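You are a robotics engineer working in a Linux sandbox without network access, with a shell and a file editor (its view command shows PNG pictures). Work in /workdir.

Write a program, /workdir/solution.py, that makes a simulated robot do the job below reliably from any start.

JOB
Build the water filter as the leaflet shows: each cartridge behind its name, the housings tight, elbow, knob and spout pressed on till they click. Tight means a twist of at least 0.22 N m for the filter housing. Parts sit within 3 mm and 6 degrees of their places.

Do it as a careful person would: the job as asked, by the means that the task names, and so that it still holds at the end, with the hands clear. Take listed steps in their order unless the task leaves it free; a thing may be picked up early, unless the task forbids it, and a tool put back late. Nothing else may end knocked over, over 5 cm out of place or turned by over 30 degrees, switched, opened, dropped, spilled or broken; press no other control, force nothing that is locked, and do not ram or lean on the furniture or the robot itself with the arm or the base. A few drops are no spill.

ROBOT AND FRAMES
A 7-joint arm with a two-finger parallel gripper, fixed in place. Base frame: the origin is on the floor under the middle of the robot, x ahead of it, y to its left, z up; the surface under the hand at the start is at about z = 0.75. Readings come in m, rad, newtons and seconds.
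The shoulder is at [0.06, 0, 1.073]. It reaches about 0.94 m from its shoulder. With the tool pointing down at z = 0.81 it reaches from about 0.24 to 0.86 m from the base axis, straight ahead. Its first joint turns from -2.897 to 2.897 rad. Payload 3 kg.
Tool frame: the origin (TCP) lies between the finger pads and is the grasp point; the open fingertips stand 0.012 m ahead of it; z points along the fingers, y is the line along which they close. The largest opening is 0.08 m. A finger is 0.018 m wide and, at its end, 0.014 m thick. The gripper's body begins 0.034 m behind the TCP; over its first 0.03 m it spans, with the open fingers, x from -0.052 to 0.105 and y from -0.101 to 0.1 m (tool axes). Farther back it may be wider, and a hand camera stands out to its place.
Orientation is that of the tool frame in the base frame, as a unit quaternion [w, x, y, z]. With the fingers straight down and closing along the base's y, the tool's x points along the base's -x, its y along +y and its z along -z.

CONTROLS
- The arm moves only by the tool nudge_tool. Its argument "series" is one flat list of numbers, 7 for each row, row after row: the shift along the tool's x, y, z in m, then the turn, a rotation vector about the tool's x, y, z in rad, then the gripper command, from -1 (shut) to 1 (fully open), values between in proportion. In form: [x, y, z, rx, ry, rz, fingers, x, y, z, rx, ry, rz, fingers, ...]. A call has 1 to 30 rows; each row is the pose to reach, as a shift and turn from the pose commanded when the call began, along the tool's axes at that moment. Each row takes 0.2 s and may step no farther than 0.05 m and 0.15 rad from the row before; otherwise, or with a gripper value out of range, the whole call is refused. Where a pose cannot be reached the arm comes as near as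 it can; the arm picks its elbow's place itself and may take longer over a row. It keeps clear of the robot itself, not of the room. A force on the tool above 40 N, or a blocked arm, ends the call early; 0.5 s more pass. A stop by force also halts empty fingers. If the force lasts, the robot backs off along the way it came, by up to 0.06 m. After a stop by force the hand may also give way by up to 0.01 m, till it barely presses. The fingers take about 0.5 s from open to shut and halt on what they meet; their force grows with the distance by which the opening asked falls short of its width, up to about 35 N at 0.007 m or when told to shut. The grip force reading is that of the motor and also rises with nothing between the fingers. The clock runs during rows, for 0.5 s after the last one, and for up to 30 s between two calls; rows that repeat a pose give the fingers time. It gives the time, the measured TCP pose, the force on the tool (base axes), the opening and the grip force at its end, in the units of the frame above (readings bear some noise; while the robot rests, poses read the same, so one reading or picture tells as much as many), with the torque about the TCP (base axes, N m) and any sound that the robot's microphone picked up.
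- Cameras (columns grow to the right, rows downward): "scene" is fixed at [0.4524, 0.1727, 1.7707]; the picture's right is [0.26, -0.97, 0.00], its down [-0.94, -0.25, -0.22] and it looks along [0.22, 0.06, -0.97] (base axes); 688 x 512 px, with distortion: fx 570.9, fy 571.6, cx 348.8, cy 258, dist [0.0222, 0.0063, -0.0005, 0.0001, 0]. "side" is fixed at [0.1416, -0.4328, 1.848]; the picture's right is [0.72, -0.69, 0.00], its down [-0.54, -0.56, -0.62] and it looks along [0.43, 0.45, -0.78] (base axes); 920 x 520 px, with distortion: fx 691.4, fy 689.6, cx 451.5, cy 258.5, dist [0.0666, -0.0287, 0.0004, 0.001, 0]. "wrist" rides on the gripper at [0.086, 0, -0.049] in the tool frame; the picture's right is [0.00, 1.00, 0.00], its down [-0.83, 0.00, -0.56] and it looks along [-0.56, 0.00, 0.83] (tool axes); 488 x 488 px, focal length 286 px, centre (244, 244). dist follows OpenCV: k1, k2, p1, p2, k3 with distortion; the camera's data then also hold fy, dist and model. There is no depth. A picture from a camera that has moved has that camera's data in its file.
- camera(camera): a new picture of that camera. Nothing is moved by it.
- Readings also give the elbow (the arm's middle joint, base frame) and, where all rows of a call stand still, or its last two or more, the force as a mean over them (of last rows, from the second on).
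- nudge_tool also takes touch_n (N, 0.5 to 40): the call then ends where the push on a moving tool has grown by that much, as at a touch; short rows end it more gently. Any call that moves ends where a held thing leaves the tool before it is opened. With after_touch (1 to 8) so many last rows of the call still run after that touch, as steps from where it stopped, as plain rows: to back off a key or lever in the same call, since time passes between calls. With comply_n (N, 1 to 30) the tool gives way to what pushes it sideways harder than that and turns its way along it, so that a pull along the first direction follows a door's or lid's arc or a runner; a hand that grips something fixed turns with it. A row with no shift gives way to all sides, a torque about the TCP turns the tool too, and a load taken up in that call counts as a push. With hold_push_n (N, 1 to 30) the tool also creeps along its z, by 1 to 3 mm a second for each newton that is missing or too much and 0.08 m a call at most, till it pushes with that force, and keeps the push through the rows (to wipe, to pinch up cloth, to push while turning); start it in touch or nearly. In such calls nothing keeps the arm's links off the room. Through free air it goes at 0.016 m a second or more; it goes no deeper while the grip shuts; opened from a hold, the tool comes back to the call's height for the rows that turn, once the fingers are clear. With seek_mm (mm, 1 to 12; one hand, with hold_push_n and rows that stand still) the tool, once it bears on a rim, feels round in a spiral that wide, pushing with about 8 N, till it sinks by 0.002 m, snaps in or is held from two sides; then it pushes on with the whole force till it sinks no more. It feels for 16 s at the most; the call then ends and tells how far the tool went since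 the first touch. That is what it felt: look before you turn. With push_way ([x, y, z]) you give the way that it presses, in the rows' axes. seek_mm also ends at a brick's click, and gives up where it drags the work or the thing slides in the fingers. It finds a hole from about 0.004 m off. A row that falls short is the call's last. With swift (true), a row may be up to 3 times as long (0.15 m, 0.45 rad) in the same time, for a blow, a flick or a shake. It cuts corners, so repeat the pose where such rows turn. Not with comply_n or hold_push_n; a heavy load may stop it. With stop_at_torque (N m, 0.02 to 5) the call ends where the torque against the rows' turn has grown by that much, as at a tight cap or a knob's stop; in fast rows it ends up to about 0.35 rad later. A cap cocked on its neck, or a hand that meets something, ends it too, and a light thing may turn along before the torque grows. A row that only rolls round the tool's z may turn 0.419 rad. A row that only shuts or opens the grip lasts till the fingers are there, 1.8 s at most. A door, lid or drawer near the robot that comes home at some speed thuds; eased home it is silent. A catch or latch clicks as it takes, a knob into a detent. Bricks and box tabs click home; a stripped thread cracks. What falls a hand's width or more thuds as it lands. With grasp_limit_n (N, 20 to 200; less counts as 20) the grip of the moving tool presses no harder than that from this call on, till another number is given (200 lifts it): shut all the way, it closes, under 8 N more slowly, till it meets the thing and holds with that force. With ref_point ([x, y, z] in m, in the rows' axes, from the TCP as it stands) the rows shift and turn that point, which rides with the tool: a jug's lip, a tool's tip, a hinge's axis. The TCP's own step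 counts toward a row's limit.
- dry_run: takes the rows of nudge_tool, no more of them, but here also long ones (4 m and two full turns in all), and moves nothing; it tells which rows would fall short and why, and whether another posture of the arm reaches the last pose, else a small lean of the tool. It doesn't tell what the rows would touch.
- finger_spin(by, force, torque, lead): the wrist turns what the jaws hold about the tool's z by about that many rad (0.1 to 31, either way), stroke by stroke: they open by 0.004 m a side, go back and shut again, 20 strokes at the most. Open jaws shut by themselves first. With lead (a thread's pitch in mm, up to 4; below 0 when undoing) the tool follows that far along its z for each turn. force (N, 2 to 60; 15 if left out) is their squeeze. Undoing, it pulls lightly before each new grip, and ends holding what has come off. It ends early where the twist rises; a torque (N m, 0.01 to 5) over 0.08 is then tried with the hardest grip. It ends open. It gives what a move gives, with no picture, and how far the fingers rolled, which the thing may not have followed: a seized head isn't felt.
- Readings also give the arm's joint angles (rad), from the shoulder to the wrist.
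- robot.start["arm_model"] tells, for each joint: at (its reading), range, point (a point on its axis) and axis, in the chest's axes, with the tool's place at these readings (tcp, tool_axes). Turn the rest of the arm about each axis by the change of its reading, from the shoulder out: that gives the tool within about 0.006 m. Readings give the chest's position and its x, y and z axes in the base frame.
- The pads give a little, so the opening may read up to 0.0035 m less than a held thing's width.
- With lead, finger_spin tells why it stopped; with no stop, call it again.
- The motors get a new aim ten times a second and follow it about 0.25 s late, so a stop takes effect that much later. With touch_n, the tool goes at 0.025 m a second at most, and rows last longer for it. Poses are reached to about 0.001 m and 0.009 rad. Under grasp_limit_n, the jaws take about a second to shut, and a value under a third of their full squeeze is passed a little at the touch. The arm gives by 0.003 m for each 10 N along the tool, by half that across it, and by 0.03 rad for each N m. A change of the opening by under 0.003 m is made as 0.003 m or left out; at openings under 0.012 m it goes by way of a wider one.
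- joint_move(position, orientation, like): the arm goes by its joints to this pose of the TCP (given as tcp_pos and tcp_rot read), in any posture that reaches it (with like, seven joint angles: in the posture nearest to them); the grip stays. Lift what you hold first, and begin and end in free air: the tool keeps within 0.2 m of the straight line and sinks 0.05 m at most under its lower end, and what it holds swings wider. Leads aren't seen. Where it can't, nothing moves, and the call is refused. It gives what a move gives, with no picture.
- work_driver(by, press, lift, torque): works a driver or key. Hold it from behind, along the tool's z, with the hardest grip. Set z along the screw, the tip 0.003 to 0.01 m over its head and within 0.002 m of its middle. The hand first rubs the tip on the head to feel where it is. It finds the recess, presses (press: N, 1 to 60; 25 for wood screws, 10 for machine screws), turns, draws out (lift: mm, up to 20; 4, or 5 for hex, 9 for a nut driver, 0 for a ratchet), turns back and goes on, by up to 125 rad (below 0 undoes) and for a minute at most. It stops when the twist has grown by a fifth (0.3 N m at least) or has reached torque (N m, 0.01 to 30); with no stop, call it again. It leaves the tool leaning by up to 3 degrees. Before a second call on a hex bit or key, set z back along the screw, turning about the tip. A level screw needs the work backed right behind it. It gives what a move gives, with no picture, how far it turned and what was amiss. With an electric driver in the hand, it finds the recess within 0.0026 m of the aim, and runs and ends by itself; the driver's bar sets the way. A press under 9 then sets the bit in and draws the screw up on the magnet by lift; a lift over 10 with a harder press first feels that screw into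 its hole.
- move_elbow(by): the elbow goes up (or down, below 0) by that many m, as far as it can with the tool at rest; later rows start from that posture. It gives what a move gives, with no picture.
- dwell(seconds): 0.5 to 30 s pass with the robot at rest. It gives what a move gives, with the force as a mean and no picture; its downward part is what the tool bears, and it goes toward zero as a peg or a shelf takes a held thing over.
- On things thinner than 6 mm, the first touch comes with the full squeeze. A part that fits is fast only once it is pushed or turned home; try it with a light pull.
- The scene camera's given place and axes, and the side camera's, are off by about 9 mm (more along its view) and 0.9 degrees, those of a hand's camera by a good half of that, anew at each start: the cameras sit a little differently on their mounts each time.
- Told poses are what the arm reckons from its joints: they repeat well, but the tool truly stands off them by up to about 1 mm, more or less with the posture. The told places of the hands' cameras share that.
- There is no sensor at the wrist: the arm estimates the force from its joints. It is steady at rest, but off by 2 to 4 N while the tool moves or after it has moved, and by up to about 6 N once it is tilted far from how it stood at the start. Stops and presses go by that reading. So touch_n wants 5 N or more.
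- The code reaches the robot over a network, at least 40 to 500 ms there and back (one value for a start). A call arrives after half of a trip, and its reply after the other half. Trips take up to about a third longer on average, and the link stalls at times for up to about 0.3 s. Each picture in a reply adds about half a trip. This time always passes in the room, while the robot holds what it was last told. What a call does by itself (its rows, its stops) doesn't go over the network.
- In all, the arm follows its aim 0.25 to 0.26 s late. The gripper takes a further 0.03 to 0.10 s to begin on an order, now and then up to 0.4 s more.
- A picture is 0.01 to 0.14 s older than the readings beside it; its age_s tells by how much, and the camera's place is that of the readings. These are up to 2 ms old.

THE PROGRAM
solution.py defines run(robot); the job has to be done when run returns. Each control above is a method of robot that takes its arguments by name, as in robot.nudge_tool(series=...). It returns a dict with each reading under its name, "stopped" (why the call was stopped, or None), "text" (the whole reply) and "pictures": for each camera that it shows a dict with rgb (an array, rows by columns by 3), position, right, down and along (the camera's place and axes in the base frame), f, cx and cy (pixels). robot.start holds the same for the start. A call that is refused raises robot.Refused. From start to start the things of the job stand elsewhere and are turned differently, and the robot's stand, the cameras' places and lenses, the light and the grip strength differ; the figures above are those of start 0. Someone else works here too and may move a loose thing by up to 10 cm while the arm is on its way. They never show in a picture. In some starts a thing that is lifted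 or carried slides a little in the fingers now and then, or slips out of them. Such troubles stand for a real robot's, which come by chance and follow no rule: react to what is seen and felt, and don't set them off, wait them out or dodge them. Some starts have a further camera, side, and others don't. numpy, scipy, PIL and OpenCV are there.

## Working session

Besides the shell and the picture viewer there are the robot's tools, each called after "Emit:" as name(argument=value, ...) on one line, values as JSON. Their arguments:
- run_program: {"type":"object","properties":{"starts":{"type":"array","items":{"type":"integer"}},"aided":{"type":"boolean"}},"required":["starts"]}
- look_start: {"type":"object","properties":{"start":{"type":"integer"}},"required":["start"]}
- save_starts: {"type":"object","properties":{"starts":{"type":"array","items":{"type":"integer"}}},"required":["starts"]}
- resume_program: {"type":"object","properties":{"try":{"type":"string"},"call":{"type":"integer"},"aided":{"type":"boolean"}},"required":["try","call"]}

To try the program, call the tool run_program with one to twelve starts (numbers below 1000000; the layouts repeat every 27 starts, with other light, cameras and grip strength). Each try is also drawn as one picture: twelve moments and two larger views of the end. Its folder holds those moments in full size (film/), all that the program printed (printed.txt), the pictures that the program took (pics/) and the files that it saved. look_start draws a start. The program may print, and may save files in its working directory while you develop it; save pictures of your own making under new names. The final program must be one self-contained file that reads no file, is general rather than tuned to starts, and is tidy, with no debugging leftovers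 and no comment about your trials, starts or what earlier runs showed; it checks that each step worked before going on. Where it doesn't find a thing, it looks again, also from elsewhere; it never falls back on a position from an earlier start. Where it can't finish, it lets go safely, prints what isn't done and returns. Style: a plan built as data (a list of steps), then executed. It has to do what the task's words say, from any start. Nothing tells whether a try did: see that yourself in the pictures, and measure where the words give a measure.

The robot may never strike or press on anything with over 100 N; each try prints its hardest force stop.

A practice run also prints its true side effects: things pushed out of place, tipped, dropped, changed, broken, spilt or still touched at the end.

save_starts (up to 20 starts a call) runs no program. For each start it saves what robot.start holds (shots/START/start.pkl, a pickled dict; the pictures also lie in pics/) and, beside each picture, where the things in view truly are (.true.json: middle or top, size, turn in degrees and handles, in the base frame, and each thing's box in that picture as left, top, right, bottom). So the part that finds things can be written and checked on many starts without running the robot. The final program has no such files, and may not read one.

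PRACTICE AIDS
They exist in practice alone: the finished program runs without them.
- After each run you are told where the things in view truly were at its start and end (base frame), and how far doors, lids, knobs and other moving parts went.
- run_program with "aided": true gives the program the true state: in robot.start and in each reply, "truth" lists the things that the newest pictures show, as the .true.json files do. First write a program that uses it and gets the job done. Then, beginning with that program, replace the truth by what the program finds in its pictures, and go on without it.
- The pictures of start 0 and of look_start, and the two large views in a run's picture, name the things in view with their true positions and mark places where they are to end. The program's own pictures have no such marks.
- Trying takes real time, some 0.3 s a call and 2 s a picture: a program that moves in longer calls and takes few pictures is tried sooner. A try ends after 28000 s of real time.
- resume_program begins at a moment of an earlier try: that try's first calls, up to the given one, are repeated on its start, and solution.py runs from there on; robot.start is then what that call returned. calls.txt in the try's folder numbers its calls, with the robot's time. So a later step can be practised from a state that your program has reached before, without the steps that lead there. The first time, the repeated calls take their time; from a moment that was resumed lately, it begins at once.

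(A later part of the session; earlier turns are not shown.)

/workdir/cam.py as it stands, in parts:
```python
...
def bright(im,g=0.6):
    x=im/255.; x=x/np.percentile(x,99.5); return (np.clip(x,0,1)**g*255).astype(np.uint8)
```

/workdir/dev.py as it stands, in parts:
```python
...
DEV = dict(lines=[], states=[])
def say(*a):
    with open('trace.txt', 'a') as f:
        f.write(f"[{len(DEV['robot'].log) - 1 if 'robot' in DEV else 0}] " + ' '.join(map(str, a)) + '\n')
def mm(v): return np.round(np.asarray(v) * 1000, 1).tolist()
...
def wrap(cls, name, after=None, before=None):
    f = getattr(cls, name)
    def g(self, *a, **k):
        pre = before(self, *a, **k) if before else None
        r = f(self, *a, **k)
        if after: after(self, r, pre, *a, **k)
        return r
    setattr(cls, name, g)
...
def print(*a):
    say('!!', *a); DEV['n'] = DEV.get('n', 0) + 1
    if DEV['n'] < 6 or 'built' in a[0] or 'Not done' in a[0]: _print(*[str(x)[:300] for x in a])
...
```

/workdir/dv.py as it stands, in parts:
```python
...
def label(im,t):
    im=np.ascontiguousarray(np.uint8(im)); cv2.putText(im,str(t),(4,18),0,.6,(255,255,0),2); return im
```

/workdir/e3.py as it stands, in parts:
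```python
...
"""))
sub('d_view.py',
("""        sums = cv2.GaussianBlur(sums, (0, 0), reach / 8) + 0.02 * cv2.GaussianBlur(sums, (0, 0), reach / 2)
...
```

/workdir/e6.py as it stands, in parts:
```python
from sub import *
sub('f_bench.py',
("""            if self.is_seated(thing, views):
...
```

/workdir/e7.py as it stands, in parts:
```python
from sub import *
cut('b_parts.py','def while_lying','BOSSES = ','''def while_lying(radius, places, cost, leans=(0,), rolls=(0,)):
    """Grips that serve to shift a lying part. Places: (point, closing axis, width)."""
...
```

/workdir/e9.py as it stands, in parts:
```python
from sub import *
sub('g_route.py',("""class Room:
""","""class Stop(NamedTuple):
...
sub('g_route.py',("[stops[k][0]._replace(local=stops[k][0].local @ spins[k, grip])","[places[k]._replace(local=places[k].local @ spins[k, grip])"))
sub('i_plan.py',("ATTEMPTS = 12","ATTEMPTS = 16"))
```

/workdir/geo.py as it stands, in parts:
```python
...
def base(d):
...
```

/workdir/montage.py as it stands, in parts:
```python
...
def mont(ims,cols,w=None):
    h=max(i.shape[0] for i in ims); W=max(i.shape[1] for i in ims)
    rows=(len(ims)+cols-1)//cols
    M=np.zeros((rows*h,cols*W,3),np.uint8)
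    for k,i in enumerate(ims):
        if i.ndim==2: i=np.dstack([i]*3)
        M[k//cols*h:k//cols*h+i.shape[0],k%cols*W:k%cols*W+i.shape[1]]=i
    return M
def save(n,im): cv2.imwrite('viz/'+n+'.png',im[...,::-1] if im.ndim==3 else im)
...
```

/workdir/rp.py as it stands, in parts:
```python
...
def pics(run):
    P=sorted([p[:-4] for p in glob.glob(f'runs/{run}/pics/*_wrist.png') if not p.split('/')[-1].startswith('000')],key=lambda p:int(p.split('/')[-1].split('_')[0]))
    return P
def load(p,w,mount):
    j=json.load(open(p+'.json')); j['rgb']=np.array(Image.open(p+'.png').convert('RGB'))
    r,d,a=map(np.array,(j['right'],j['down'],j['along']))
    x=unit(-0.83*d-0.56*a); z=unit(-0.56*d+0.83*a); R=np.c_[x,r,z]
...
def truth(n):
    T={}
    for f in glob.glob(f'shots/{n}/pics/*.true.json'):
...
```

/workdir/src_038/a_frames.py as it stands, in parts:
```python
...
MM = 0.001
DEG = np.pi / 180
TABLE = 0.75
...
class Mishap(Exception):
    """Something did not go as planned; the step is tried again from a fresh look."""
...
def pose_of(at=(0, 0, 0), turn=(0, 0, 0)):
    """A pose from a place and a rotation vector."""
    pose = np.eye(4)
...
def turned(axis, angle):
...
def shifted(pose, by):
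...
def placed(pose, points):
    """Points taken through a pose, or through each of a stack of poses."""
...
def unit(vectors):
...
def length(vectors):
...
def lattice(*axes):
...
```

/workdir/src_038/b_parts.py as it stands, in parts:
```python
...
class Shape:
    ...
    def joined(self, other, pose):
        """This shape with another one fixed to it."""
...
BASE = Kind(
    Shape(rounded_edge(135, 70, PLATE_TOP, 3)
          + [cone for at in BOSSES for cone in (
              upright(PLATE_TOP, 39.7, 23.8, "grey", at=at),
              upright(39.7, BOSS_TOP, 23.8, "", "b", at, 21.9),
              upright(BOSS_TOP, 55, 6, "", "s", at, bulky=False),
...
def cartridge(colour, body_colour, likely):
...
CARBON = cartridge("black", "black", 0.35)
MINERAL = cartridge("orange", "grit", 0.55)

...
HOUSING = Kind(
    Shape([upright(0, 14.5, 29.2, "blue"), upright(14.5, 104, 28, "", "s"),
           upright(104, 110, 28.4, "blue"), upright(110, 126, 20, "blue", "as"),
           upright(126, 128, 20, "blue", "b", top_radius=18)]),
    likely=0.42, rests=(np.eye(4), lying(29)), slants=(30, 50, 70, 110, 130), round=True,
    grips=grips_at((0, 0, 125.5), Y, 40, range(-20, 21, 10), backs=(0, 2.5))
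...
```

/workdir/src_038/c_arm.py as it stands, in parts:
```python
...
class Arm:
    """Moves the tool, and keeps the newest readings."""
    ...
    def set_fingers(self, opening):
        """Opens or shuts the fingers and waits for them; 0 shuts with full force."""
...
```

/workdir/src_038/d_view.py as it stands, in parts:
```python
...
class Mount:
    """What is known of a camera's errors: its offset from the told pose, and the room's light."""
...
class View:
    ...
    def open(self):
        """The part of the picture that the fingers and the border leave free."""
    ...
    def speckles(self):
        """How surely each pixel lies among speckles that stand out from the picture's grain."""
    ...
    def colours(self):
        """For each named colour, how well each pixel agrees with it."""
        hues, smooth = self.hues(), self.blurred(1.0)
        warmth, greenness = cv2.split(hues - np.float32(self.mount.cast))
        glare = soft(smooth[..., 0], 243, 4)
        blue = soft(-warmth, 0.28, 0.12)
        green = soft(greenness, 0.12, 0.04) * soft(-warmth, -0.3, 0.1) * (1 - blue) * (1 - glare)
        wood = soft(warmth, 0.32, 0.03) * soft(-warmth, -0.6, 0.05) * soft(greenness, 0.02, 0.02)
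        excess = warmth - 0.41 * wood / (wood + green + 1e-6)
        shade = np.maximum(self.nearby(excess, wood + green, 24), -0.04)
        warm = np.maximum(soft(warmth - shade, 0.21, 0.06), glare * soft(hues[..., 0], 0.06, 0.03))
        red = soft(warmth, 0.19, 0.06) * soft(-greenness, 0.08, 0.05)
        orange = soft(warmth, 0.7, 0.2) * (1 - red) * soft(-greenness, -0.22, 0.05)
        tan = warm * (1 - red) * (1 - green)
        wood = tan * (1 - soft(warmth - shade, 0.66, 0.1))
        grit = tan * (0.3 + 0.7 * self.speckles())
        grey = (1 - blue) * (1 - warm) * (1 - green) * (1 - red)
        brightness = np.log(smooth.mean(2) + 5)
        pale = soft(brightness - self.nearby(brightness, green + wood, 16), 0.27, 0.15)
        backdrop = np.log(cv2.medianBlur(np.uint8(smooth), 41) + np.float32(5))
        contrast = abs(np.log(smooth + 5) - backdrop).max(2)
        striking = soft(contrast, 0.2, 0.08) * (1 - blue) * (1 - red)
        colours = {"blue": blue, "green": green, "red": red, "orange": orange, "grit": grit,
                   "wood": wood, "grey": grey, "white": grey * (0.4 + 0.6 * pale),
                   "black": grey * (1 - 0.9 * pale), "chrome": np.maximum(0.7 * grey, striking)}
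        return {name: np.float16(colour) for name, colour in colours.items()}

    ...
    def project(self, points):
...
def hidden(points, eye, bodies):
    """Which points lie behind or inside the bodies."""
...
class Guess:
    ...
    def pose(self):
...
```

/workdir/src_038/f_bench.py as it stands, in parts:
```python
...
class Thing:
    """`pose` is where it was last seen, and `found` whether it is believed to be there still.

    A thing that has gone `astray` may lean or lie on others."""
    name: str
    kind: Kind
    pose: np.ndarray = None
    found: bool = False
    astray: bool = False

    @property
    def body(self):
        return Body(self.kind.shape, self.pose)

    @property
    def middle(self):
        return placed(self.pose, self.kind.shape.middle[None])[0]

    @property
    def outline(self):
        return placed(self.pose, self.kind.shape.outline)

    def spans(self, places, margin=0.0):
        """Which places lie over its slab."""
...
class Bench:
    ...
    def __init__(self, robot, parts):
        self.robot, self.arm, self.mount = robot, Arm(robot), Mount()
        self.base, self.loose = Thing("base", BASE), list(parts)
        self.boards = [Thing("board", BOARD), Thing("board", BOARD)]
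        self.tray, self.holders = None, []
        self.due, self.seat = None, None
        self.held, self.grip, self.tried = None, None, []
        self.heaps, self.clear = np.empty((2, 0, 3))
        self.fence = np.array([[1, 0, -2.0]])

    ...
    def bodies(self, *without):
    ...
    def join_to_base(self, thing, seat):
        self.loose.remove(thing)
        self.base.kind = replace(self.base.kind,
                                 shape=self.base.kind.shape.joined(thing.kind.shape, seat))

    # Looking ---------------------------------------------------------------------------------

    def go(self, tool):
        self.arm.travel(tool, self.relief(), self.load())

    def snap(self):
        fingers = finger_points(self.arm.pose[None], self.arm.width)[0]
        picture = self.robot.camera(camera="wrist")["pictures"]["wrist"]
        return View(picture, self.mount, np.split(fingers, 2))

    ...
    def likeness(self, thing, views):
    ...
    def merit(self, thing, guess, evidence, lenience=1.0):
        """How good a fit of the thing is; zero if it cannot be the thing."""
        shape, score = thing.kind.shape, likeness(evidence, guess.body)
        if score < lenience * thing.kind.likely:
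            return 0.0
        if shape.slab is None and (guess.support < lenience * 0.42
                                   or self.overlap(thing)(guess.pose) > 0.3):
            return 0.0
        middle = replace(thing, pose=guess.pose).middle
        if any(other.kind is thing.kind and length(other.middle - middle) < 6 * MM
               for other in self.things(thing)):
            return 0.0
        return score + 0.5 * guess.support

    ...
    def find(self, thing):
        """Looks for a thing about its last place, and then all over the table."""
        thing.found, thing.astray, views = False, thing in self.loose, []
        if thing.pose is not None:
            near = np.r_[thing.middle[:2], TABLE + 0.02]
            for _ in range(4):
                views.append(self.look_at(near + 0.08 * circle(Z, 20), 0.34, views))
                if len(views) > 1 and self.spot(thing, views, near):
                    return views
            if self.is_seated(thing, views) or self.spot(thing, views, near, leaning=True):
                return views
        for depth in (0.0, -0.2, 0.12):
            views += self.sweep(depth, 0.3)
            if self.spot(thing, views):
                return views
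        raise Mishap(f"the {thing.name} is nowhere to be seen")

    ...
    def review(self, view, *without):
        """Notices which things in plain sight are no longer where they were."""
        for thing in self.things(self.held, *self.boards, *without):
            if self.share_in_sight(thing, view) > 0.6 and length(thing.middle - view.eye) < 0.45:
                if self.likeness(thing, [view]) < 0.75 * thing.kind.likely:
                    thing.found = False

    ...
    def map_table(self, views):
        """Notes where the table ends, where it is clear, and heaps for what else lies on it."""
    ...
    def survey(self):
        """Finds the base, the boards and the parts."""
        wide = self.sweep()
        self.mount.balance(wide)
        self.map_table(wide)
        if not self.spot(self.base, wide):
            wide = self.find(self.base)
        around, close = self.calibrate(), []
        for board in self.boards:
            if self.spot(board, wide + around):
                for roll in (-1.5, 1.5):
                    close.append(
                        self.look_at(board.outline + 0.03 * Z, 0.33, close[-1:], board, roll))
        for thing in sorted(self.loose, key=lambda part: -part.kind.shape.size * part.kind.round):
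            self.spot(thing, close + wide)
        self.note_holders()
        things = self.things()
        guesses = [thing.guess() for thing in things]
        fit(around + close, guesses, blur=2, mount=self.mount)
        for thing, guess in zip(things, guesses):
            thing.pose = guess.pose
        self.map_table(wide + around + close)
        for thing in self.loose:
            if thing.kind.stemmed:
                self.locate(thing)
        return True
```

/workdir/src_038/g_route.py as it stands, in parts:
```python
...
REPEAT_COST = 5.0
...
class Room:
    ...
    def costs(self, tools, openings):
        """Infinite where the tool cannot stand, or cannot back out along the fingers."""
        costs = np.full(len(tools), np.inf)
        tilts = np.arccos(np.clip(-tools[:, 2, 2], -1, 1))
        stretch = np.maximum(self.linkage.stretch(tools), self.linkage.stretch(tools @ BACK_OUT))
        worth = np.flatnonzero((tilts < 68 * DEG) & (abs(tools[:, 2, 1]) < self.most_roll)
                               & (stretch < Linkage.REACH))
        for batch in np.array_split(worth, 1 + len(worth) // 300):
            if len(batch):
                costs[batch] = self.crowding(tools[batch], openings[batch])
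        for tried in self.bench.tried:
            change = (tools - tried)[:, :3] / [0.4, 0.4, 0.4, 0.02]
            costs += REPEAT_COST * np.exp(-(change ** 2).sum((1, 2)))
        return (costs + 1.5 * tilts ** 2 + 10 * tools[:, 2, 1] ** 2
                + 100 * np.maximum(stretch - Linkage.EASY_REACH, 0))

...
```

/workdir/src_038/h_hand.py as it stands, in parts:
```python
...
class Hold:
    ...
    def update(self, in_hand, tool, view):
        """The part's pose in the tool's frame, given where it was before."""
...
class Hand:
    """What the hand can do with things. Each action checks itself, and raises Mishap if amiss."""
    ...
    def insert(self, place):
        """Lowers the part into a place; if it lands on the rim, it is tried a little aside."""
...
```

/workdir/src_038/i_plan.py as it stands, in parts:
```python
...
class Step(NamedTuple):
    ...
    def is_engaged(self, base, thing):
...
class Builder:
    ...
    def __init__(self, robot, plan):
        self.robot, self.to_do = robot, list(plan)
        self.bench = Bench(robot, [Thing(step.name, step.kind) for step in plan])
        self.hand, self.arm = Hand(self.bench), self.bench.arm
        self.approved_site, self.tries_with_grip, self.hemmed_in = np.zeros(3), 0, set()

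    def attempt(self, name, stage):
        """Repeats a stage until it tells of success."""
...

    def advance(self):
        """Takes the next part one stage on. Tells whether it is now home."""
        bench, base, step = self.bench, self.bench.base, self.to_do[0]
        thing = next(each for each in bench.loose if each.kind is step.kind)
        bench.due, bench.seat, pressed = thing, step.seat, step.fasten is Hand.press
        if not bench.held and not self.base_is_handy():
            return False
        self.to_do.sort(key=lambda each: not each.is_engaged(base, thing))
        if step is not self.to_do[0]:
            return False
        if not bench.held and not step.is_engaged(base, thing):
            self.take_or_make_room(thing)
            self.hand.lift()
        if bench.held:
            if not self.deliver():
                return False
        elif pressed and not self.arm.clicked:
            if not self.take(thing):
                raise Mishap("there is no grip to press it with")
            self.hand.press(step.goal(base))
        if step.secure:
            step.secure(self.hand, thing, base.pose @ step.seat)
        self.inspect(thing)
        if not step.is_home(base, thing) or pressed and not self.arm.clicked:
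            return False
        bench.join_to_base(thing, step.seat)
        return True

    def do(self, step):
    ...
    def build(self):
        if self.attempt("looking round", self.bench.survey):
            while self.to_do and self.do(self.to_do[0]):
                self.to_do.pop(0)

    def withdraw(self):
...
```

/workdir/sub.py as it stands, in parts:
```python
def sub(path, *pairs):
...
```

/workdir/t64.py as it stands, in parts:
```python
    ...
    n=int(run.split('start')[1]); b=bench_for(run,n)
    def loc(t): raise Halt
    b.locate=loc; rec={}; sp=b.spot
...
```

```bash
cd /workdir; cat > ed1.py <<'EOF'
from sub import *
sub('f_bench.py',
('''    A thing that has gone `astray` may lean or lie on others."""
''','''    A thing that has gone `astray` may lean or lie on others. One that a whole search has missed
    is taken to be `faint`, and less is asked of its likeness."""
'''),
('''    astray: bool = False

''','''    astray: bool = False
    faint: bool = False

    @property
    def likely(self):
        return self.kind.likely * (0.8 if self.faint else 1.0)

'''),
('score < lenience * thing.kind.likely','score < lenience * thing.likely'),
('< 0.75 * thing.kind.likely','< 0.75 * thing.likely'),
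('''        raise Mishap(f"the {thing.name} is nowhere to be seen")''','''        thing.faint = True
        raise Mishap(f"the {thing.name} is nowhere to be seen")'''),
('''        self.base, self.loose = Thing("base", BASE), list(parts)
''','''        self.base, self.loose, self.fitted = Thing("base", BASE), list(parts), ()
'''),
('''        self.due, self.seat = None, None
''','''        self.due, self.seat, self.upset = None, None, False
'''),
('''        self.loose.remove(thing)
        self.base.kind = replace(self.base.kind,
                                 shape=self.base.kind.shape.joined(thing.kind.shape, seat))
''','''        self.loose.remove(thing)
        self.fitted += ((thing, seat),)
        self.base.kind = replace(BASE, shape=self.base.kind.shape.joined(thing.kind.shape, seat))

    def part_from_base(self, thing):
        """Counts a fitted part among the loose ones again."""
        fitted, self.fitted, self.base.kind = self.fitted, (), BASE
        for part, seat in fitted:
            part.pose = self.base.pose @ seat
            self.loose.append(part)
            if part is not thing:
                self.join_to_base(part, seat)
'''),
('''        thing.found, thing.astray, views = False, thing in self.loose, []
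''','''        thing.found, thing.astray, self.upset, views = False, thing in self.loose, True, []
'''),
('''        self.map_table(wide + around + close)
        for thing in self.loose:
''','''        self.map_table(wide + around + close)
        return True

    def look_closer(self):
        """Finds what the survey has missed, and sees how the parts in the holders are turned."""
        for thing in self.loose:
'''))
sub('g_route.py',
('''            change = (tools - tried)[:, :3] / [0.4, 0.4, 0.4, 0.02]
            costs += REPEAT_COST * np.exp(-(change ** 2).sum((1, 2)))
''','''            for alike, weight in ((tried, 1.0), (tried @ turned(Z, np.pi), 0.5)):
                change = (tools - alike)[:, :3] / [0.4, 0.4, 0.4, 0.02]
                costs += weight * REPEAT_COST * np.exp(-(change ** 2).sum((1, 2)))
'''))
sub('i_plan.py',
('''        self.robot, self.to_do = robot, list(plan)
''','''        self.robot, self.plan, self.to_do = robot, plan, list(plan)
'''),
('''    def advance(self):
''','''    def reopen(self):
        """Lists the steps of uncovered cartridges anew, for a falling part may have hit them."""
        bench = self.bench
        for thing, seat in bench.fitted[::-1]:
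            step = next(step for step in self.plan if step.kind is thing.kind)
            above = placed(bench.base.pose @ seat, [0.1 * Z])
            if step.fasten is Hand.stand and not hidden(above, above[0] + Z, bench.bodies()).any():
                bench.part_from_base(thing)
                self.to_do.insert(0, step)
        bench.upset = False

    def advance(self):
'''),
('''        self.to_do.sort(key=lambda each: not each.is_engaged(base, thing))
''','''        self.to_do.sort(key=lambda each: not each.is_engaged(base, thing))
        if bench.upset and not bench.held:
            self.reopen()
'''),
('''        if self.attempt("looking round", self.bench.survey):
            while self.to_do and self.do(self.to_do[0]):
                self.to_do.pop(0)
''','''        if (self.attempt("looking round", self.bench.survey)
                and self.attempt("looking closer", self.bench.look_closer)):
            for _ in range(3 * len(self.plan)):
                if not self.to_do or not self.do(self.to_do[0]):
                    return
                self.to_do.pop(0)
'''))
EOF
python ed1.py; cat o1.txt o2.txt
```

```text
108 w0.3 true 0.77 false 0.29 w0.6 true 0.77 false 0.30 lowest elb 1.37 sed 1.50 
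110 w0.3 true 0.73 false 0.29 w0.6 true 0.75 false 0.32 lowest spo 1.41 elb 1.48 
109 w0.3 true 0.74 false 0.00 w0.6 true 0.75 false 0.32 lowest spo 1.39 elb 1.43 
111 w0.3 true 0.73 false 0.00 w0.6 true 0.75 false 0.00 lowest spo 1.22 elb 1.30 
```

```bash
cd /workdir; export OMP_NUM_THREADS=1; cat > t65.py <<'EOF'
# rectified view of the base's label strip for each layout
from rp import *
import glob
ims=[]
for run in sorted(glob.glob('runs/023_start*')+glob.glob('runs/026_start*')+glob.glob('runs/036_start*')):
    run=run.split('/')[1]; n=int(run.split('start')[1])
    T=[t for t in truth(n) if 'base' in t['name']]
    t=T[0]; pose=pose_of((*t['centre'][:2],TABLE),t['yaw']*DEG*Z)
    best=None
    for p in pics(run)[:14]:
        j=json.load(open(p+'.json')); eye=np.array(j['position']); al=np.array(j['along'])
        c=placed(pose,[[0,-.02,.028]])[0]; d=c-eye
        s=length(d)+0.5*np.arccos(unit(d)@al)
        if best is None or s<best[0]: best=(s,p)
    v=load(best[1],.08,Mount())
    g=lattice(np.linspace(.075,-.075,150),np.linspace(-.14,.14,280),[.028])[:,[1,0,2]]
    uv=v.project(placed(pose,g)).reshape(150,280,2)
    im=cv2.remap(bright(v.rgb,.8).astype(np.uint8),np.float32(uv),None,cv2.INTER_CUBIC)
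    ims.append(label(cv2.resize(im,None,fx=1.3,fy=1.3,interpolation=cv2.INTER_CUBIC),n))
save('m',mont(ims,4))
EOF
python t65.py; cat o1.txt o2.txt
```

```text
108 w0.3 true 0.77 false 0.29 w0.6 true 0.77 false 0.30 lowest elb 1.37 sed 1.50 
110 w0.3 true 0.73 false 0.29 w0.6 true 0.75 false 0.32 lowest spo 1.41 elb 1.48 
112 w0.3 true 0.75 false 0.00 w0.6 true 0.76 false 0.00 lowest spo 1.27 elb 1.38 
109 w0.3 true 0.74 false 0.00 w0.6 true 0.75 false 0.32 lowest spo 1.39 elb 1.43 
111 w0.3 true 0.73 false 0.00 w0.6 true 0.75 false 0.00 lowest spo 1.22 elb 1.30 
```

View /workdir/viz/m.png

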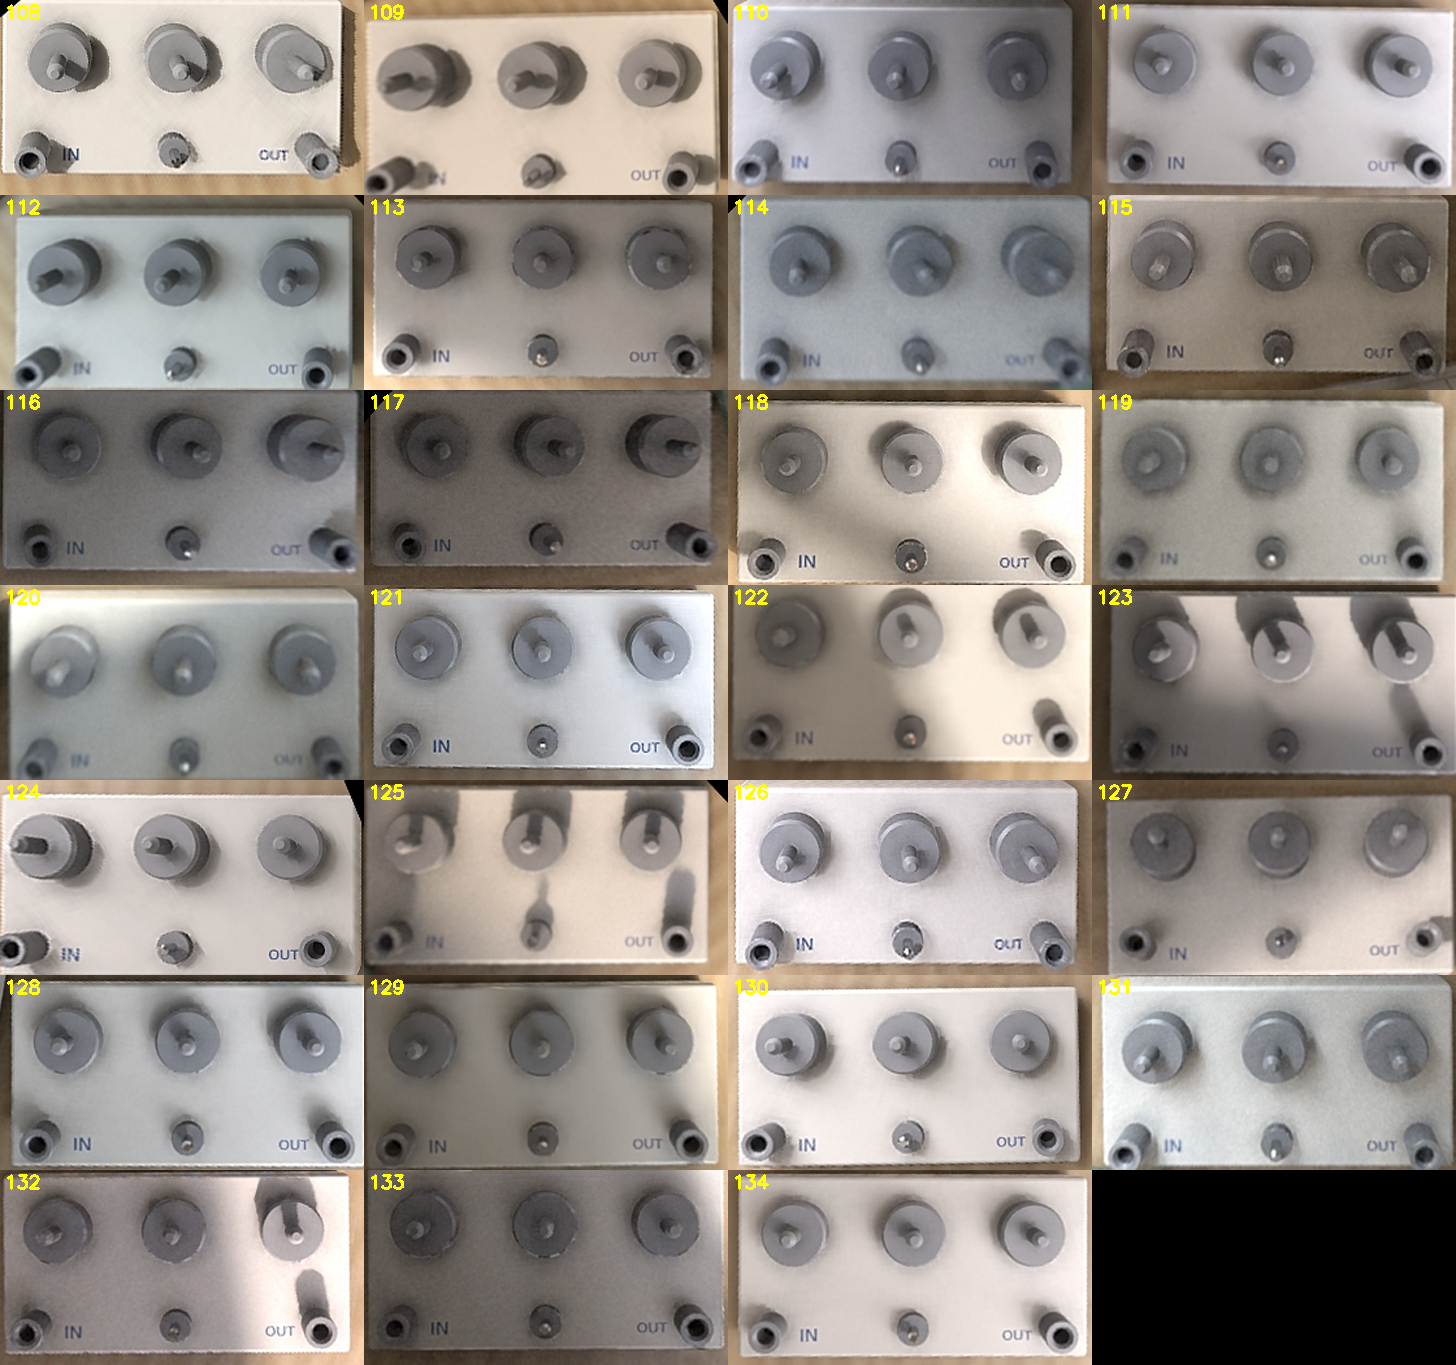

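```bash
cd /workdir; export OMP_NUM_THREADS=1; cat > t66.py <<'EOF'
# rectified view of the base's front face for each layout
from rp import *
import glob
ims=[]
for run in sorted(glob.glob('runs/023_start*')+glob.glob('runs/026_start*')+glob.glob('runs/036_start*')):
    run=run.split('/')[1]; n=int(run.split('start')[1])
    T=[t for t in truth(n) if 'base' in t['name']]
    t=T[0]; pose=pose_of((*t['centre'][:2],TABLE),t['yaw']*DEG*Z)
    best=None
    E=placed(pose,[[-.12,-.07,.014],[.12,-.07,.014]])
    for p in pics(run)[:60]:
        j=json.load(open(p+'.json')); eye=np.array(j['position']); al=np.array(j['along'])
        c=E.mean(0); d=eye-c
        loc=(E-eye)@np.array([j['right'],j['down'],al]).T; uv=286*loc[:,:2]/loc[:,2:]
        if loc[:,2].min()<0.05 or abs(uv).max()>235 or uv[:,1].max()>60: continue
        s=(unit(d)@-pose[:3,1])/length(d)
        if best is None or s>best[0]: best=(s,p)
    v=load(best[1],.08,Mount())
    g=lattice(np.linspace(.05,-.02,105),np.linspace(-.15,.15,450),[-.07])[:,[1,2,0]]
    uv=v.project(placed(pose,g)).reshape(105,450,2)
    im=cv2.remap(bright(v.rgb,.7).astype(np.uint8),np.float32(uv),None,cv2.INTER_CUBIC)
    ims.append(label(im,n))
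save('m',mont(ims,3))
EOF
python t66.py; cat o1.txt o2.txt
```

```text
108 w0.3 true 0.77 false 0.29 w0.6 true 0.77 false 0.30 lowest elb 1.37 sed 1.50 
110 w0.3 true 0.73 false 0.29 w0.6 true 0.75 false 0.32 lowest spo 1.41 elb 1.48 
112 w0.3 true 0.75 false 0.00 w0.6 true 0.76 false 0.00 lowest spo 1.27 elb 1.38 
109 w0.3 true 0.74 false 0.00 w0.6 true 0.75 false 0.32 lowest spo 1.39 elb 1.43 
111 w0.3 true 0.73 false 0.00 w0.6 true 0.75 false 0.00 lowest spo 1.22 elb 1.30 
113 w0.3 true 0.78 false 0.28 w0.6 true 0.79 false 0.30 lowest sed 1.46 elb 1.52 
```

View /workdir/viz/m.png

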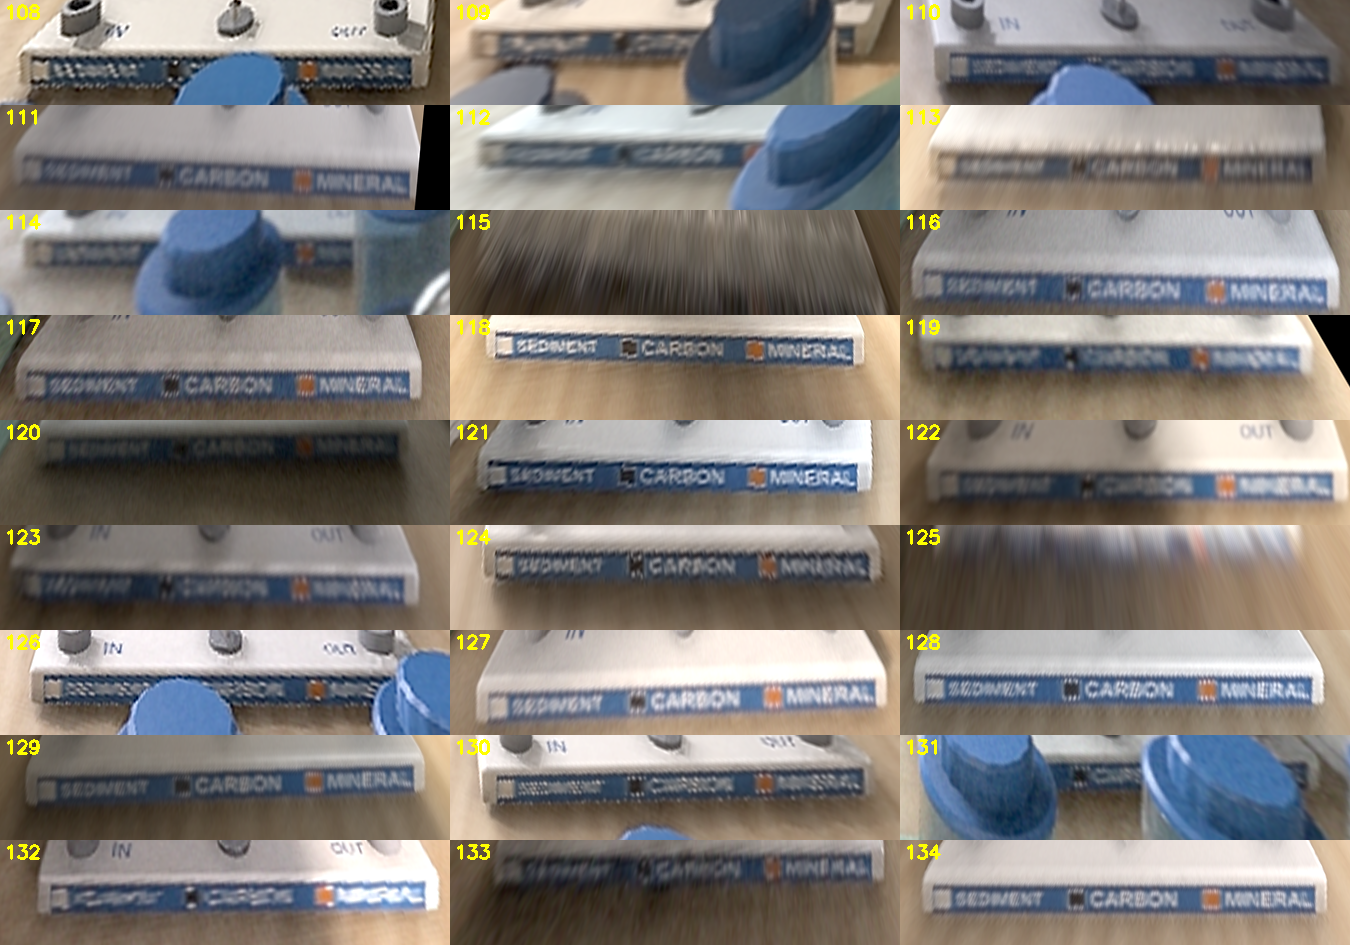

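```bash
cd /workdir; cat > inject2.py <<'EOF'


# ---- fault injection: one housing is dropped over the cartridges ----
RNG = np.random.default_rng(int(time.time() * 1000) % 100000)
WHICH = int(RNG.integers(0, 2))
_travel = Arm.travel
def travel(self, goal, relief, load=np.empty((0, 3))):
    bench = DEV['bench']; t = bench.held
    if not t or t.kind is not HOUSING or DEV.get('dropped') or len(bench.fitted) < 6 + WHICH: return _travel(self, goal, relief, load)
    DEV['dropped'] = True
    over = placed(bench.base.pose, [[44 * MM + RNG.uniform(-.02, .02), 28 * MM + RNG.uniform(-.03, .03), 0]])[0]
    _travel(self, shifted(goal, (over - (goal @ bench.in_hand)[:3, 3]) * [1, 1, 0] + 0.04 * Z), relief, load)
    self.set_fingers(0.08)
    say('INJECT drop', t.name, mm(self.pose[:3, 3]))
    self.robot.dwell(seconds=0.5); self.set_fingers(0)
    raise Mishap('the part slipped (injected)')
Arm.travel = travel
wrap(Bench, 'survey', None, lambda s: DEV.update(bench=s))
wrap(Builder, 'reopen', lambda s, r, p: say('REOPEN', [x.name for x in s.to_do]))
EOF
sleep 420; cat o1.txt o2.txt
```

```text
108 w0.3 true 0.77 false 0.29 w0.6 true 0.77 false 0.30 lowest elb 1.37 sed 1.50 
110 w0.3 true 0.73 false 0.29 w0.6 true 0.75 false 0.32 lowest spo 1.41 elb 1.48 
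112 w0.3 true 0.75 false 0.00 w0.6 true 0.76 false 0.00 lowest spo 1.27 elb 1.38 
114 w0.3 true 0.52 false 0.00 w0.6 true 0.61 false 0.00 lowest spo 1.18 elb 1.31 
116 w0.3 true 0.64 false 0.00 w0.6 true 0.69 false 0.28 lowest spo 1.34 sed 1.45 
118 w0.3 true 0.73 false 0.32 w0.6 true 0.74 false 0.34 lowest elb 1.35 sed 1.39 
120 w0.3 true 0.55 false 0.00 w0.6 true 0.64 false 0.00 lowest elb 1.44 sed 1.47 
122 w0.3 true 0.73 false 0.00 w0.6 true 0.74 false 0.00 lowest elb 1.22 sed 1.48 
124 w0.3 true 0.80 false 0.29 w0.6 true 0.80 false 0.32 lowest elb 1.30 sed 1.43 
126 w0.3 true 0.79 false 0.29 w0.6 true 0.79 false 0.29 lowest spo 1.29 sed 1.42 
109 w0.3 true 0.74 false 0.00 w0.6 true 0.75 false 0.32 lowest spo 1.39 elb 1.43 
111 w0.3 true 0.73 false 0.00 w0.6 true 0.75 false 0.00 lowest spo 1.22 elb 1.30 
113 w0.3 true 0.78 false 0.28 w0.6 true 0.79 false 0.30 lowest sed 1.46 elb 1.52 
115 w0.3 true 0.77 false 0.30 w0.6 true 0.78 false 0.00 lowest elb 1.45 sed 1.54 
117 w0.3 true 0.68 false 0.29 w0.6 true 0.71 false 0.31 lowest spo 1.31 elb 1.41 
119 w0.3 true 0.57 false 0.00 w0.6 true 0.65 false 0.00 lowest spo 1.44 sed 1.47 
121 w0.3 true 0.79 false 0.31 w0.6 true 0.80 false 0.33 lowest sed 1.43 elb 1.45 
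123 w0.3 true 0.67 false 0.00 w0.6 true 0.70 false 0.00 lowest elb 1.44 spo 1.47 
125 w0.3 true 0.59 false 0.00 w0.6 true 0.66 false 0.00 lowest spo 1.34 elb 1.39 
```

```bash
cd /workdir; pkill -f t64.py; export OMP_NUM_THREADS=1; python - <<'EOF'
from sub import *
sub('d_view.py',('tan * (0.3 + 0.7 * self.speckles())','tan * (0.6 + 0.4 * self.speckles())'))
sub('b_parts.py',('cartridge("orange", "grit", 0.55)','cartridge("orange", "grit", 0.47)'))
EOF
cat t41.py; cat src/*.py > /tmp/clean.py; awk 'length>100' /tmp/clean.py; cat src/*.py dev.py inject2.py > solution.py; python -c "import solution; print('ok')"; sed -i 's/def loc(t): raise Halt/def loc(t): raise Halt/' rp.py; timeout 200 python t41.py 038_start114 2>&1 | tail -5
```

```text
from rp import *
import dv
class Halt(Exception): pass
def loc(t): raise Halt
for run in sys.argv[1:]:
    n=int(run.split('start')[1]); t0=time.process_time()
    b=bench_for(run,n); b.locate=loc
    P=pics(run)
    try: b.survey()
    except Halt: pass
    except Exception as e: print(run,'EXC',repr(e)); continue
    T=truth(n); out=[]
    for t in b.loose:
        if not t.found: out.append(f'{t.name} MISSED'); continue
        C=[u for u in T if t.name.split()[0] in u['name'] and 'board' not in u['name']]
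        if not C: continue
        e=min(length(t.middle-u['centre']) for u in C)*1000
        if e>5: out.append(f'{t.name} {e:.0f}')
    print(run,len(b.seen),'%.0fs'%(time.process_time()-t0),out,flush=True)
ok
038_start114 13 57s []
```

Emit:
run_program(starts=[114,122,120,129,133,110], aided=true)

```text
start 114: the program ran to its end; ended at 1394 s after 551 calls; force stops 0; side effects: none; picture: runs/040_start114/film.png
truly, at the start (base frame, m): filter base middle [0.679, 0.069, 0.779], turned -22.0 degrees; seal ring middle [0.577, 0.324, 0.768], turned 90.0 degrees; sediment cartridge middle [0.773, 0.424, 0.803], turned 90.0 degrees; seal ring middle [0.675, 0.324, 0.768], turned 90.0 degrees; carbon cartridge middle [0.589, 0.428, 0.803], turned -156.0 degrees; seal ring middle [0.773, 0.324, 0.768], turned 90.0 degrees; mineral cartridge middle [0.677, 0.443, 0.803], turned 169.0 degrees; filter housing middle [0.553, -0.134, 0.822], turned 93.0 degrees; filter housing middle [0.65, -0.13, 0.822], turned 93.0 degrees; filter housing middle [0.746, -0.11, 0.822], turned -138.0 degrees; inlet elbow middle [0.545, -0.241, 0.78], turned -87.0 degrees; valve knob middle [0.628, -0.232, 0.768], turned -63.0 degrees; filter spout middle [0.74, -0.232, 0.844], turned -87.0 degrees; housing board middle [0.653, -0.178, 0.762], turned -87.0 degrees
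truly, at the end (base frame, m): filter base middle [0.678, 0.07, 0.779], turned -22.0 degrees; seal ring middle [0.688, 0.096, 0.78], turned 125.0 degrees; sediment cartridge middle [0.607, 0.128, 0.837], turned -37.0 degrees; seal ring middle [0.608, 0.129, 0.78], turned 64.0 degrees; carbon cartridge middle [0.688, 0.095, 0.837], turned -73.0 degrees; seal ring middle [0.77, 0.063, 0.78], turned 35.0 degrees; mineral cartridge middle [0.77, 0.063, 0.837], turned 163.0 degrees; filter housing middle [0.77, 0.063, 0.846], turned -93.0 degrees; filter housing middle [0.607, 0.129, 0.846], turned 115.0 degrees; filter housing middle [0.689, 0.096, 0.846], turned -99.0 degrees; inlet elbow middle [0.557, 0.058, 0.8], turned -22.0 degrees; valve knob middle [0.661, 0.027, 0.794], turned -24.0 degrees; filter spout middle [0.751, -0.037, 0.865], turned -23.0 degrees; housing board middle [0.653, -0.178, 0.762], turned -87.0 degrees; filter leaflet middle [0.95, 0.159, 0.883], turned -90.0 degrees; checked towel middle [0.654, -0.4, 0.773], its own corners [[0.659, -0.394, 0.751], [0.725, -0.328, 0.756], [0.62, -0.394, 0.78], [0.523, -0.378, 0.751]], 20% lying open
housing: the part slipped (injected)
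The water filter is built.

start 122: the program ran to its end; ended at 1155 s after 456 calls; force stops 0; side effects: none; picture: runs/040_start122/film.png
truly, at the start (base frame, m): filter base middle [0.609, -0.297, 0.779], turned 141.0 degrees; seal ring middle [0.678, -0.099, 0.768], turned 50.0 degrees; sediment cartridge middle [0.888, -0.127, 0.803], turned 0.0 degrees; seal ring middle [0.754, -0.162, 0.768], turned 50.0 degrees; carbon cartridge middle [0.742, -0.022, 0.803], turned 50.0 degrees; seal ring middle [0.829, -0.225, 0.768], turned 50.0 degrees; mineral cartridge middle [0.818, -0.085, 0.803], turned 50.0 degrees; filter housing middle [0.354, -0.408, 0.822], turned 52.0 degrees; filter housing middle [0.431, -0.469, 0.822], turned 52.0 degrees; filter housing middle [0.524, -0.523, 0.822], turned -165.0 degrees; inlet elbow middle [0.28, -0.471, 0.767], turned 174.0 degrees; valve knob middle [0.357, -0.545, 0.768], turned 52.0 degrees; filter spout middle [0.446, -0.628, 0.763], turned -87.0 degrees; housing board middle [0.402, -0.506, 0.762], turned -128.0 degrees
truly, at the end (base frame, m): filter base middle [0.573, -0.29, 0.779], turned 137.0 degrees; seal ring middle [0.619, -0.37, 0.78], turned 113.0 degrees; sediment cartridge middle [0.619, -0.37, 0.837], turned -14.0 degrees; seal ring middle [0.554, -0.31, 0.78], turned 11.0 degrees; carbon cartridge middle [0.555, -0.31, 0.837], turned 97.0 degrees; seal ring middle [0.49, -0.25, 0.78], turned 54.0 degrees; mineral cartridge middle [0.49, -0.249, 0.837], turned -69.0 degrees; filter housing middle [0.354, -0.408, 0.822], turned 52.0 degrees; filter housing middle [0.474, -0.352, 0.779], turned -156.0 degrees; filter housing middle [0.618, -0.37, 0.846], turned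 117.0 degrees; inlet elbow middle [0.28, -0.471, 0.767], turned 174.0 degrees; valve knob middle [0.357, -0.545, 0.768], turned 52.0 degrees; filter spout middle [0.446, -0.628, 0.763], turned -62.0 degrees; cartridge board middle [0.784, -0.125, 0.758], turned -130.0 degrees; filter leaflet middle [0.815, -0.526, 0.883], turned -134.0 degrees
housing: the part slipped (injected)
housing: there is no way to grip the base
housing: there is no way to grip the base
housing: there is no way to grip the base
housing: there is no way to grip the base
Not done: housing, housing, elbow, knob, spout

start 120: the program ran to its end; ended at 1679 s after 701 calls; force stops 0; side effects: none; picture: runs/040_start120/film.png
truly, at the start (base frame, m): filter base middle [0.61, 0.037, 0.779], turned 93.0 degrees; seal ring middle [0.558, 0.275, 0.768], turned 93.0 degrees; sediment cartridge middle [0.749, 0.384, 0.803], turned 93.0 degrees; seal ring middle [0.656, 0.279, 0.768], turned 93.0 degrees; carbon cartridge middle [0.553, 0.375, 0.803], turned 93.0 degrees; seal ring middle [0.754, 0.284, 0.768], turned 93.0 degrees; mineral cartridge middle [0.637, 0.37, 0.803], turned -26.0 degrees; filter housing middle [0.595, -0.155, 0.822], turned 11.0 degrees; filter housing middle [0.675, -0.18, 0.822], turned 90.0 degrees; filter housing middle [0.767, -0.165, 0.822], turned -30.0 degrees; inlet elbow middle [0.565, -0.286, 0.78], turned -90.0 degrees; valve knob middle [0.663, -0.286, 0.768], turned 90.0 degrees; filter spout middle [0.803, -0.31, 0.763], turned -50.0 degrees; checked towel middle [0.655, -0.45, 0.773], its own corners [[0.659, -0.444, 0.751], [0.725, -0.378, 0.756], [0.62, -0.444, 0.78], [0.524, -0.427, 0.751]], 20% lying open; housing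 board middle [0.675, -0.228, 0.762], turned -90.0 degrees
truly, at the end (base frame, m): filter base middle [0.608, 0.036, 0.779], turned 93.0 degrees; seal ring middle [0.574, 0.122, 0.78], turned -172.0 degrees; sediment cartridge middle [0.586, -0.053, 0.837], turned -40.0 degrees; seal ring middle [0.58, 0.034, 0.78], turned -21.0 degrees; carbon cartridge middle [0.58, 0.035, 0.837], turned 36.0 degrees; seal ring middle [0.585, -0.054, 0.78], turned -97.0 degrees; mineral cartridge middle [0.575, 0.122, 0.837], turned -173.0 degrees; filter housing middle [0.585, -0.054, 0.846], turned 179.0 degrees; filter housing middle [0.58, 0.034, 0.846], turned -175.0 degrees; filter housing middle [0.575, 0.122, 0.846], turned 49.0 degrees; inlet elbow middle [0.671, -0.069, 0.8], turned 92.0 degrees; valve knob middle [0.654, 0.039, 0.794], turned 149.0 degrees; filter spout middle [0.674, 0.148, 0.865], turned 94.0 degrees; filter leaflet middle [0.953, 0.026, 0.883], turned -91.0 degrees; cartridge board middle [0.654, 0.327, 0.758], turned -87.0 degrees
housing: the part slipped (injected)
knob: it is not where it was seen
spout: it has slid in the fingers
The water filter is built.

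start 129: the program ran to its end; ended at 1673 s after 627 calls; force stops 0; side effects: none; picture: runs/040_start129/film.png
truly, at the start (base frame, m): filter base middle [0.637, 0.053, 0.779], turned -177.0 degrees; seal ring middle [0.57, 0.316, 0.768], turned 97.0 degrees; sediment cartridge middle [0.753, 0.439, 0.803], turned 97.0 degrees; seal ring middle [0.668, 0.328, 0.768], turned 97.0 degrees; carbon cartridge middle [0.558, 0.415, 0.803], turned 97.0 degrees; seal ring middle [0.765, 0.34, 0.768], turned 97.0 degrees; mineral cartridge middle [0.655, 0.427, 0.803], turned 97.0 degrees; filter housing middle [0.585, -0.123, 0.822], turned 86.0 degrees; filter housing middle [0.668, -0.125, 0.822], turned 83.0 degrees; filter housing middle [0.765, -0.137, 0.822], turned 83.0 degrees; inlet elbow middle [0.546, -0.216, 0.78], turned -97.0 degrees; valve knob middle [0.643, -0.229, 0.768], turned 83.0 degrees; filter spout middle [0.738, -0.241, 0.844], turned -97.0 degrees; cartridge board middle [0.662, 0.376, 0.758], turned -83.0 degrees
truly, at the end (base frame, m): filter base middle [0.638, 0.053, 0.779], turned -177.0 degrees; seal ring middle [0.552, 0.02, 0.78], turned -39.0 degrees; sediment cartridge middle [0.727, 0.03, 0.837], turned 24.0 degrees; seal ring middle [0.728, 0.03, 0.78], turned 72.0 degrees; carbon cartridge middle [0.639, 0.025, 0.837], turned 85.0 degrees; seal ring middle [0.639, 0.025, 0.78], turned 60.0 degrees; mineral cartridge middle [0.552, 0.021, 0.837], turned -20.0 degrees; filter housing middle [0.727, 0.03, 0.846], turned 107.0 degrees; filter housing middle [0.639, 0.025, 0.846], turned -110.0 degrees; filter housing middle [0.552, 0.02, 0.846], turned -161.0 degrees; inlet elbow middle [0.743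, 0.115, 0.8], turned -179.0 degrees; valve knob middle [0.635, 0.099, 0.794], turned -60.0 degrees; filter spout middle [0.525, 0.119, 0.865], turned -176.0 degrees; cartridge board middle [0.662, 0.376, 0.758], turned -83.0 degrees
housing: the part slipped (injected)
The water filter is built.

start 133: the program ran to its end; ended at 3102 s after 1274 calls; force stops 0; side effects: none; picture: runs/040_start133/film.png
truly, at the start (base frame, m): filter base middle [0.691, 0.003, 0.779], turned 179.0 degrees; seal ring middle [0.598, 0.255, 0.768], turned 96.0 degrees; sediment cartridge middle [0.782, 0.375, 0.803], turned 96.0 degrees; seal ring middle [0.695, 0.266, 0.768], turned 96.0 degrees; carbon cartridge middle [0.606, 0.346, 0.803], turned 101.0 degrees; seal ring middle [0.793, 0.276, 0.768], turned 96.0 degrees; mineral cartridge middle [0.685, 0.365, 0.803], turned 96.0 degrees; filter housing middle [0.603, -0.209, 0.822], turned 98.0 degrees; filter housing middle [0.714, -0.19, 0.822], turned -175.0 degrees; filter housing middle [0.797, -0.181, 0.822], turned 98.0 degrees; inlet elbow middle [0.606, -0.315, 0.78], turned -82.0 degrees; valve knob middle [0.703, -0.302, 0.768], turned 98.0 degrees; filter spout middle [0.804, -0.292, 0.768], turned -99.0 degrees; cartridge board middle [0.69, 0.313, 0.758], turned -84.0 degrees
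truly, at the end (base frame, m): filter base middle [0.691, 0.002, 0.779], turned 179.0 degrees; seal ring middle [0.603, -0.024, 0.78], turned 68.0 degrees; sediment cartridge middle [0.778, -0.027, 0.837], turned 110.0 degrees; seal ring middle [0.69, -0.025, 0.78], turned -117.0 degrees; carbon cartridge middle [0.69, -0.026, 0.837], turned 85.0 degrees; seal ring middle [0.778, -0.028, 0.78], turned 34.0 degrees; mineral cartridge middle [0.603, -0.023, 0.837], turned 20.0 degrees; filter housing middle [0.778, -0.027, 0.846], turned 50.0 degrees; filter housing middle [0.308, 0.494, 0.778], turned 115.0 degrees; filter housing middle [0.797, -0.181, 0.822], turned 98.0 degrees; inlet elbow middle [0.606, -0.315, 0.78], turned -82.0 degrees; valve knob middle [0.703, -0.302, 0.768], turned 98.0 degrees; filter spout middle [0.804, -0.292, 0.768], turned -99.0 degrees; napkin middle [0.667, 0.514, 0.77], its own corners [[0.691, 0.493, 0.751], [0.555, 0.486, 0.77], [0.585, 0.532, 0.814], [0.808, 0.534, 0.756]], 21% lying open; cartridge board middle [0.69, 0.313, 0.758], turned -84.0 degrees
housing: the part slipped (injected)
housing: the housing is nowhere to be seen
housing: the housing is nowhere to be seen
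housing: the housing is nowhere to be seen
housing: the housing is nowhere to be seen
Not done: housing, housing, elbow, knob, spout

start 110: the program ran to its end; ended at 1718 s after 664 calls; force stops 0; side effects: none; picture: runs/040_start110/film.png
truly, at the start (base frame, m): filter base middle [0.66, 0.139, 0.779], turned 15.0 degrees; seal ring middle [0.617, 0.354, 0.768], turned 96.0 degrees; sediment cartridge middle [0.791, 0.461, 0.803], turned -125.0 degrees; seal ring middle [0.714, 0.364, 0.768], turned 96.0 degrees; carbon cartridge middle [0.607, 0.453, 0.803], turned 96.0 degrees; seal ring middle [0.812, 0.374, 0.768], turned 96.0 degrees; mineral cartridge middle [0.704, 0.463, 0.803], turned 96.0 degrees; filter housing middle [0.624, -0.09, 0.822], turned 87.0 degrees; filter housing middle [0.722, -0.095, 0.822], turned 87.0 degrees; filter housing middle [0.826, -0.093, 0.822], turned 137.0 degrees; inlet elbow middle [0.594, -0.185, 0.767], turned -140.0 degrees; valve knob middle [0.705, -0.2, 0.768], turned 87.0 degrees; filter spout middle [0.801, -0.205, 0.844], turned -93.0 degrees; cartridge board middle [0.71, 0.412, 0.758], turned -84.0 degrees
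truly, at the end (base frame, m): filter base middle [0.66, 0.139, 0.779], turned 15.0 degrees; seal ring middle [0.653, 0.167, 0.78], turned -90.0 degrees; sediment cartridge middle [0.565, 0.142, 0.838], turned -139.0 degrees; seal ring middle [0.567, 0.143, 0.78], turned 78.0 degrees; carbon cartridge middle [0.625, 0.157, 0.84], turned 96.0 degrees; seal ring middle [0.738, 0.188, 0.78], turned -12.0 degrees; mineral cartridge middle [0.738, 0.189, 0.837], turned -144.0 degrees; filter housing middle [0.624, -0.09, 0.822], turned 87.0 degrees; filter housing middle [1.309, 0.487, 0.759], turned 4.0 degrees; filter housing middle [0.826, -0.093, 0.822], turned 137.0 degrees; inlet elbow middle [0.594, -0.185, 0.767], turned -140.0 degrees; valve knob middle [0.705, -0.2, 0.768], turned 87.0 degrees; filter spout middle [0.801, -0.205, 0.844], turned -93.0 degrees; housing board middle [0.719, -0.143, 0.762], turned -93.0 degrees; checked towel middle [0.704, -0.35, 0.773], its own corners [[0.709, -0.344, 0.751], [0.775, -0.278, 0.756], [0.67, -0.344, 0.78], [0.573, -0.328, 0.751]], 20% lying open
seal ring: it has slid in the fingers
carbon cartridge: the part slipped from the fingers
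housing: the part slipped (injected)
housing: a move was cut short (out of reach)
housing: a move was cut short (out of reach)
Not done: housing, housing, housing, elbow, knob, spout
```

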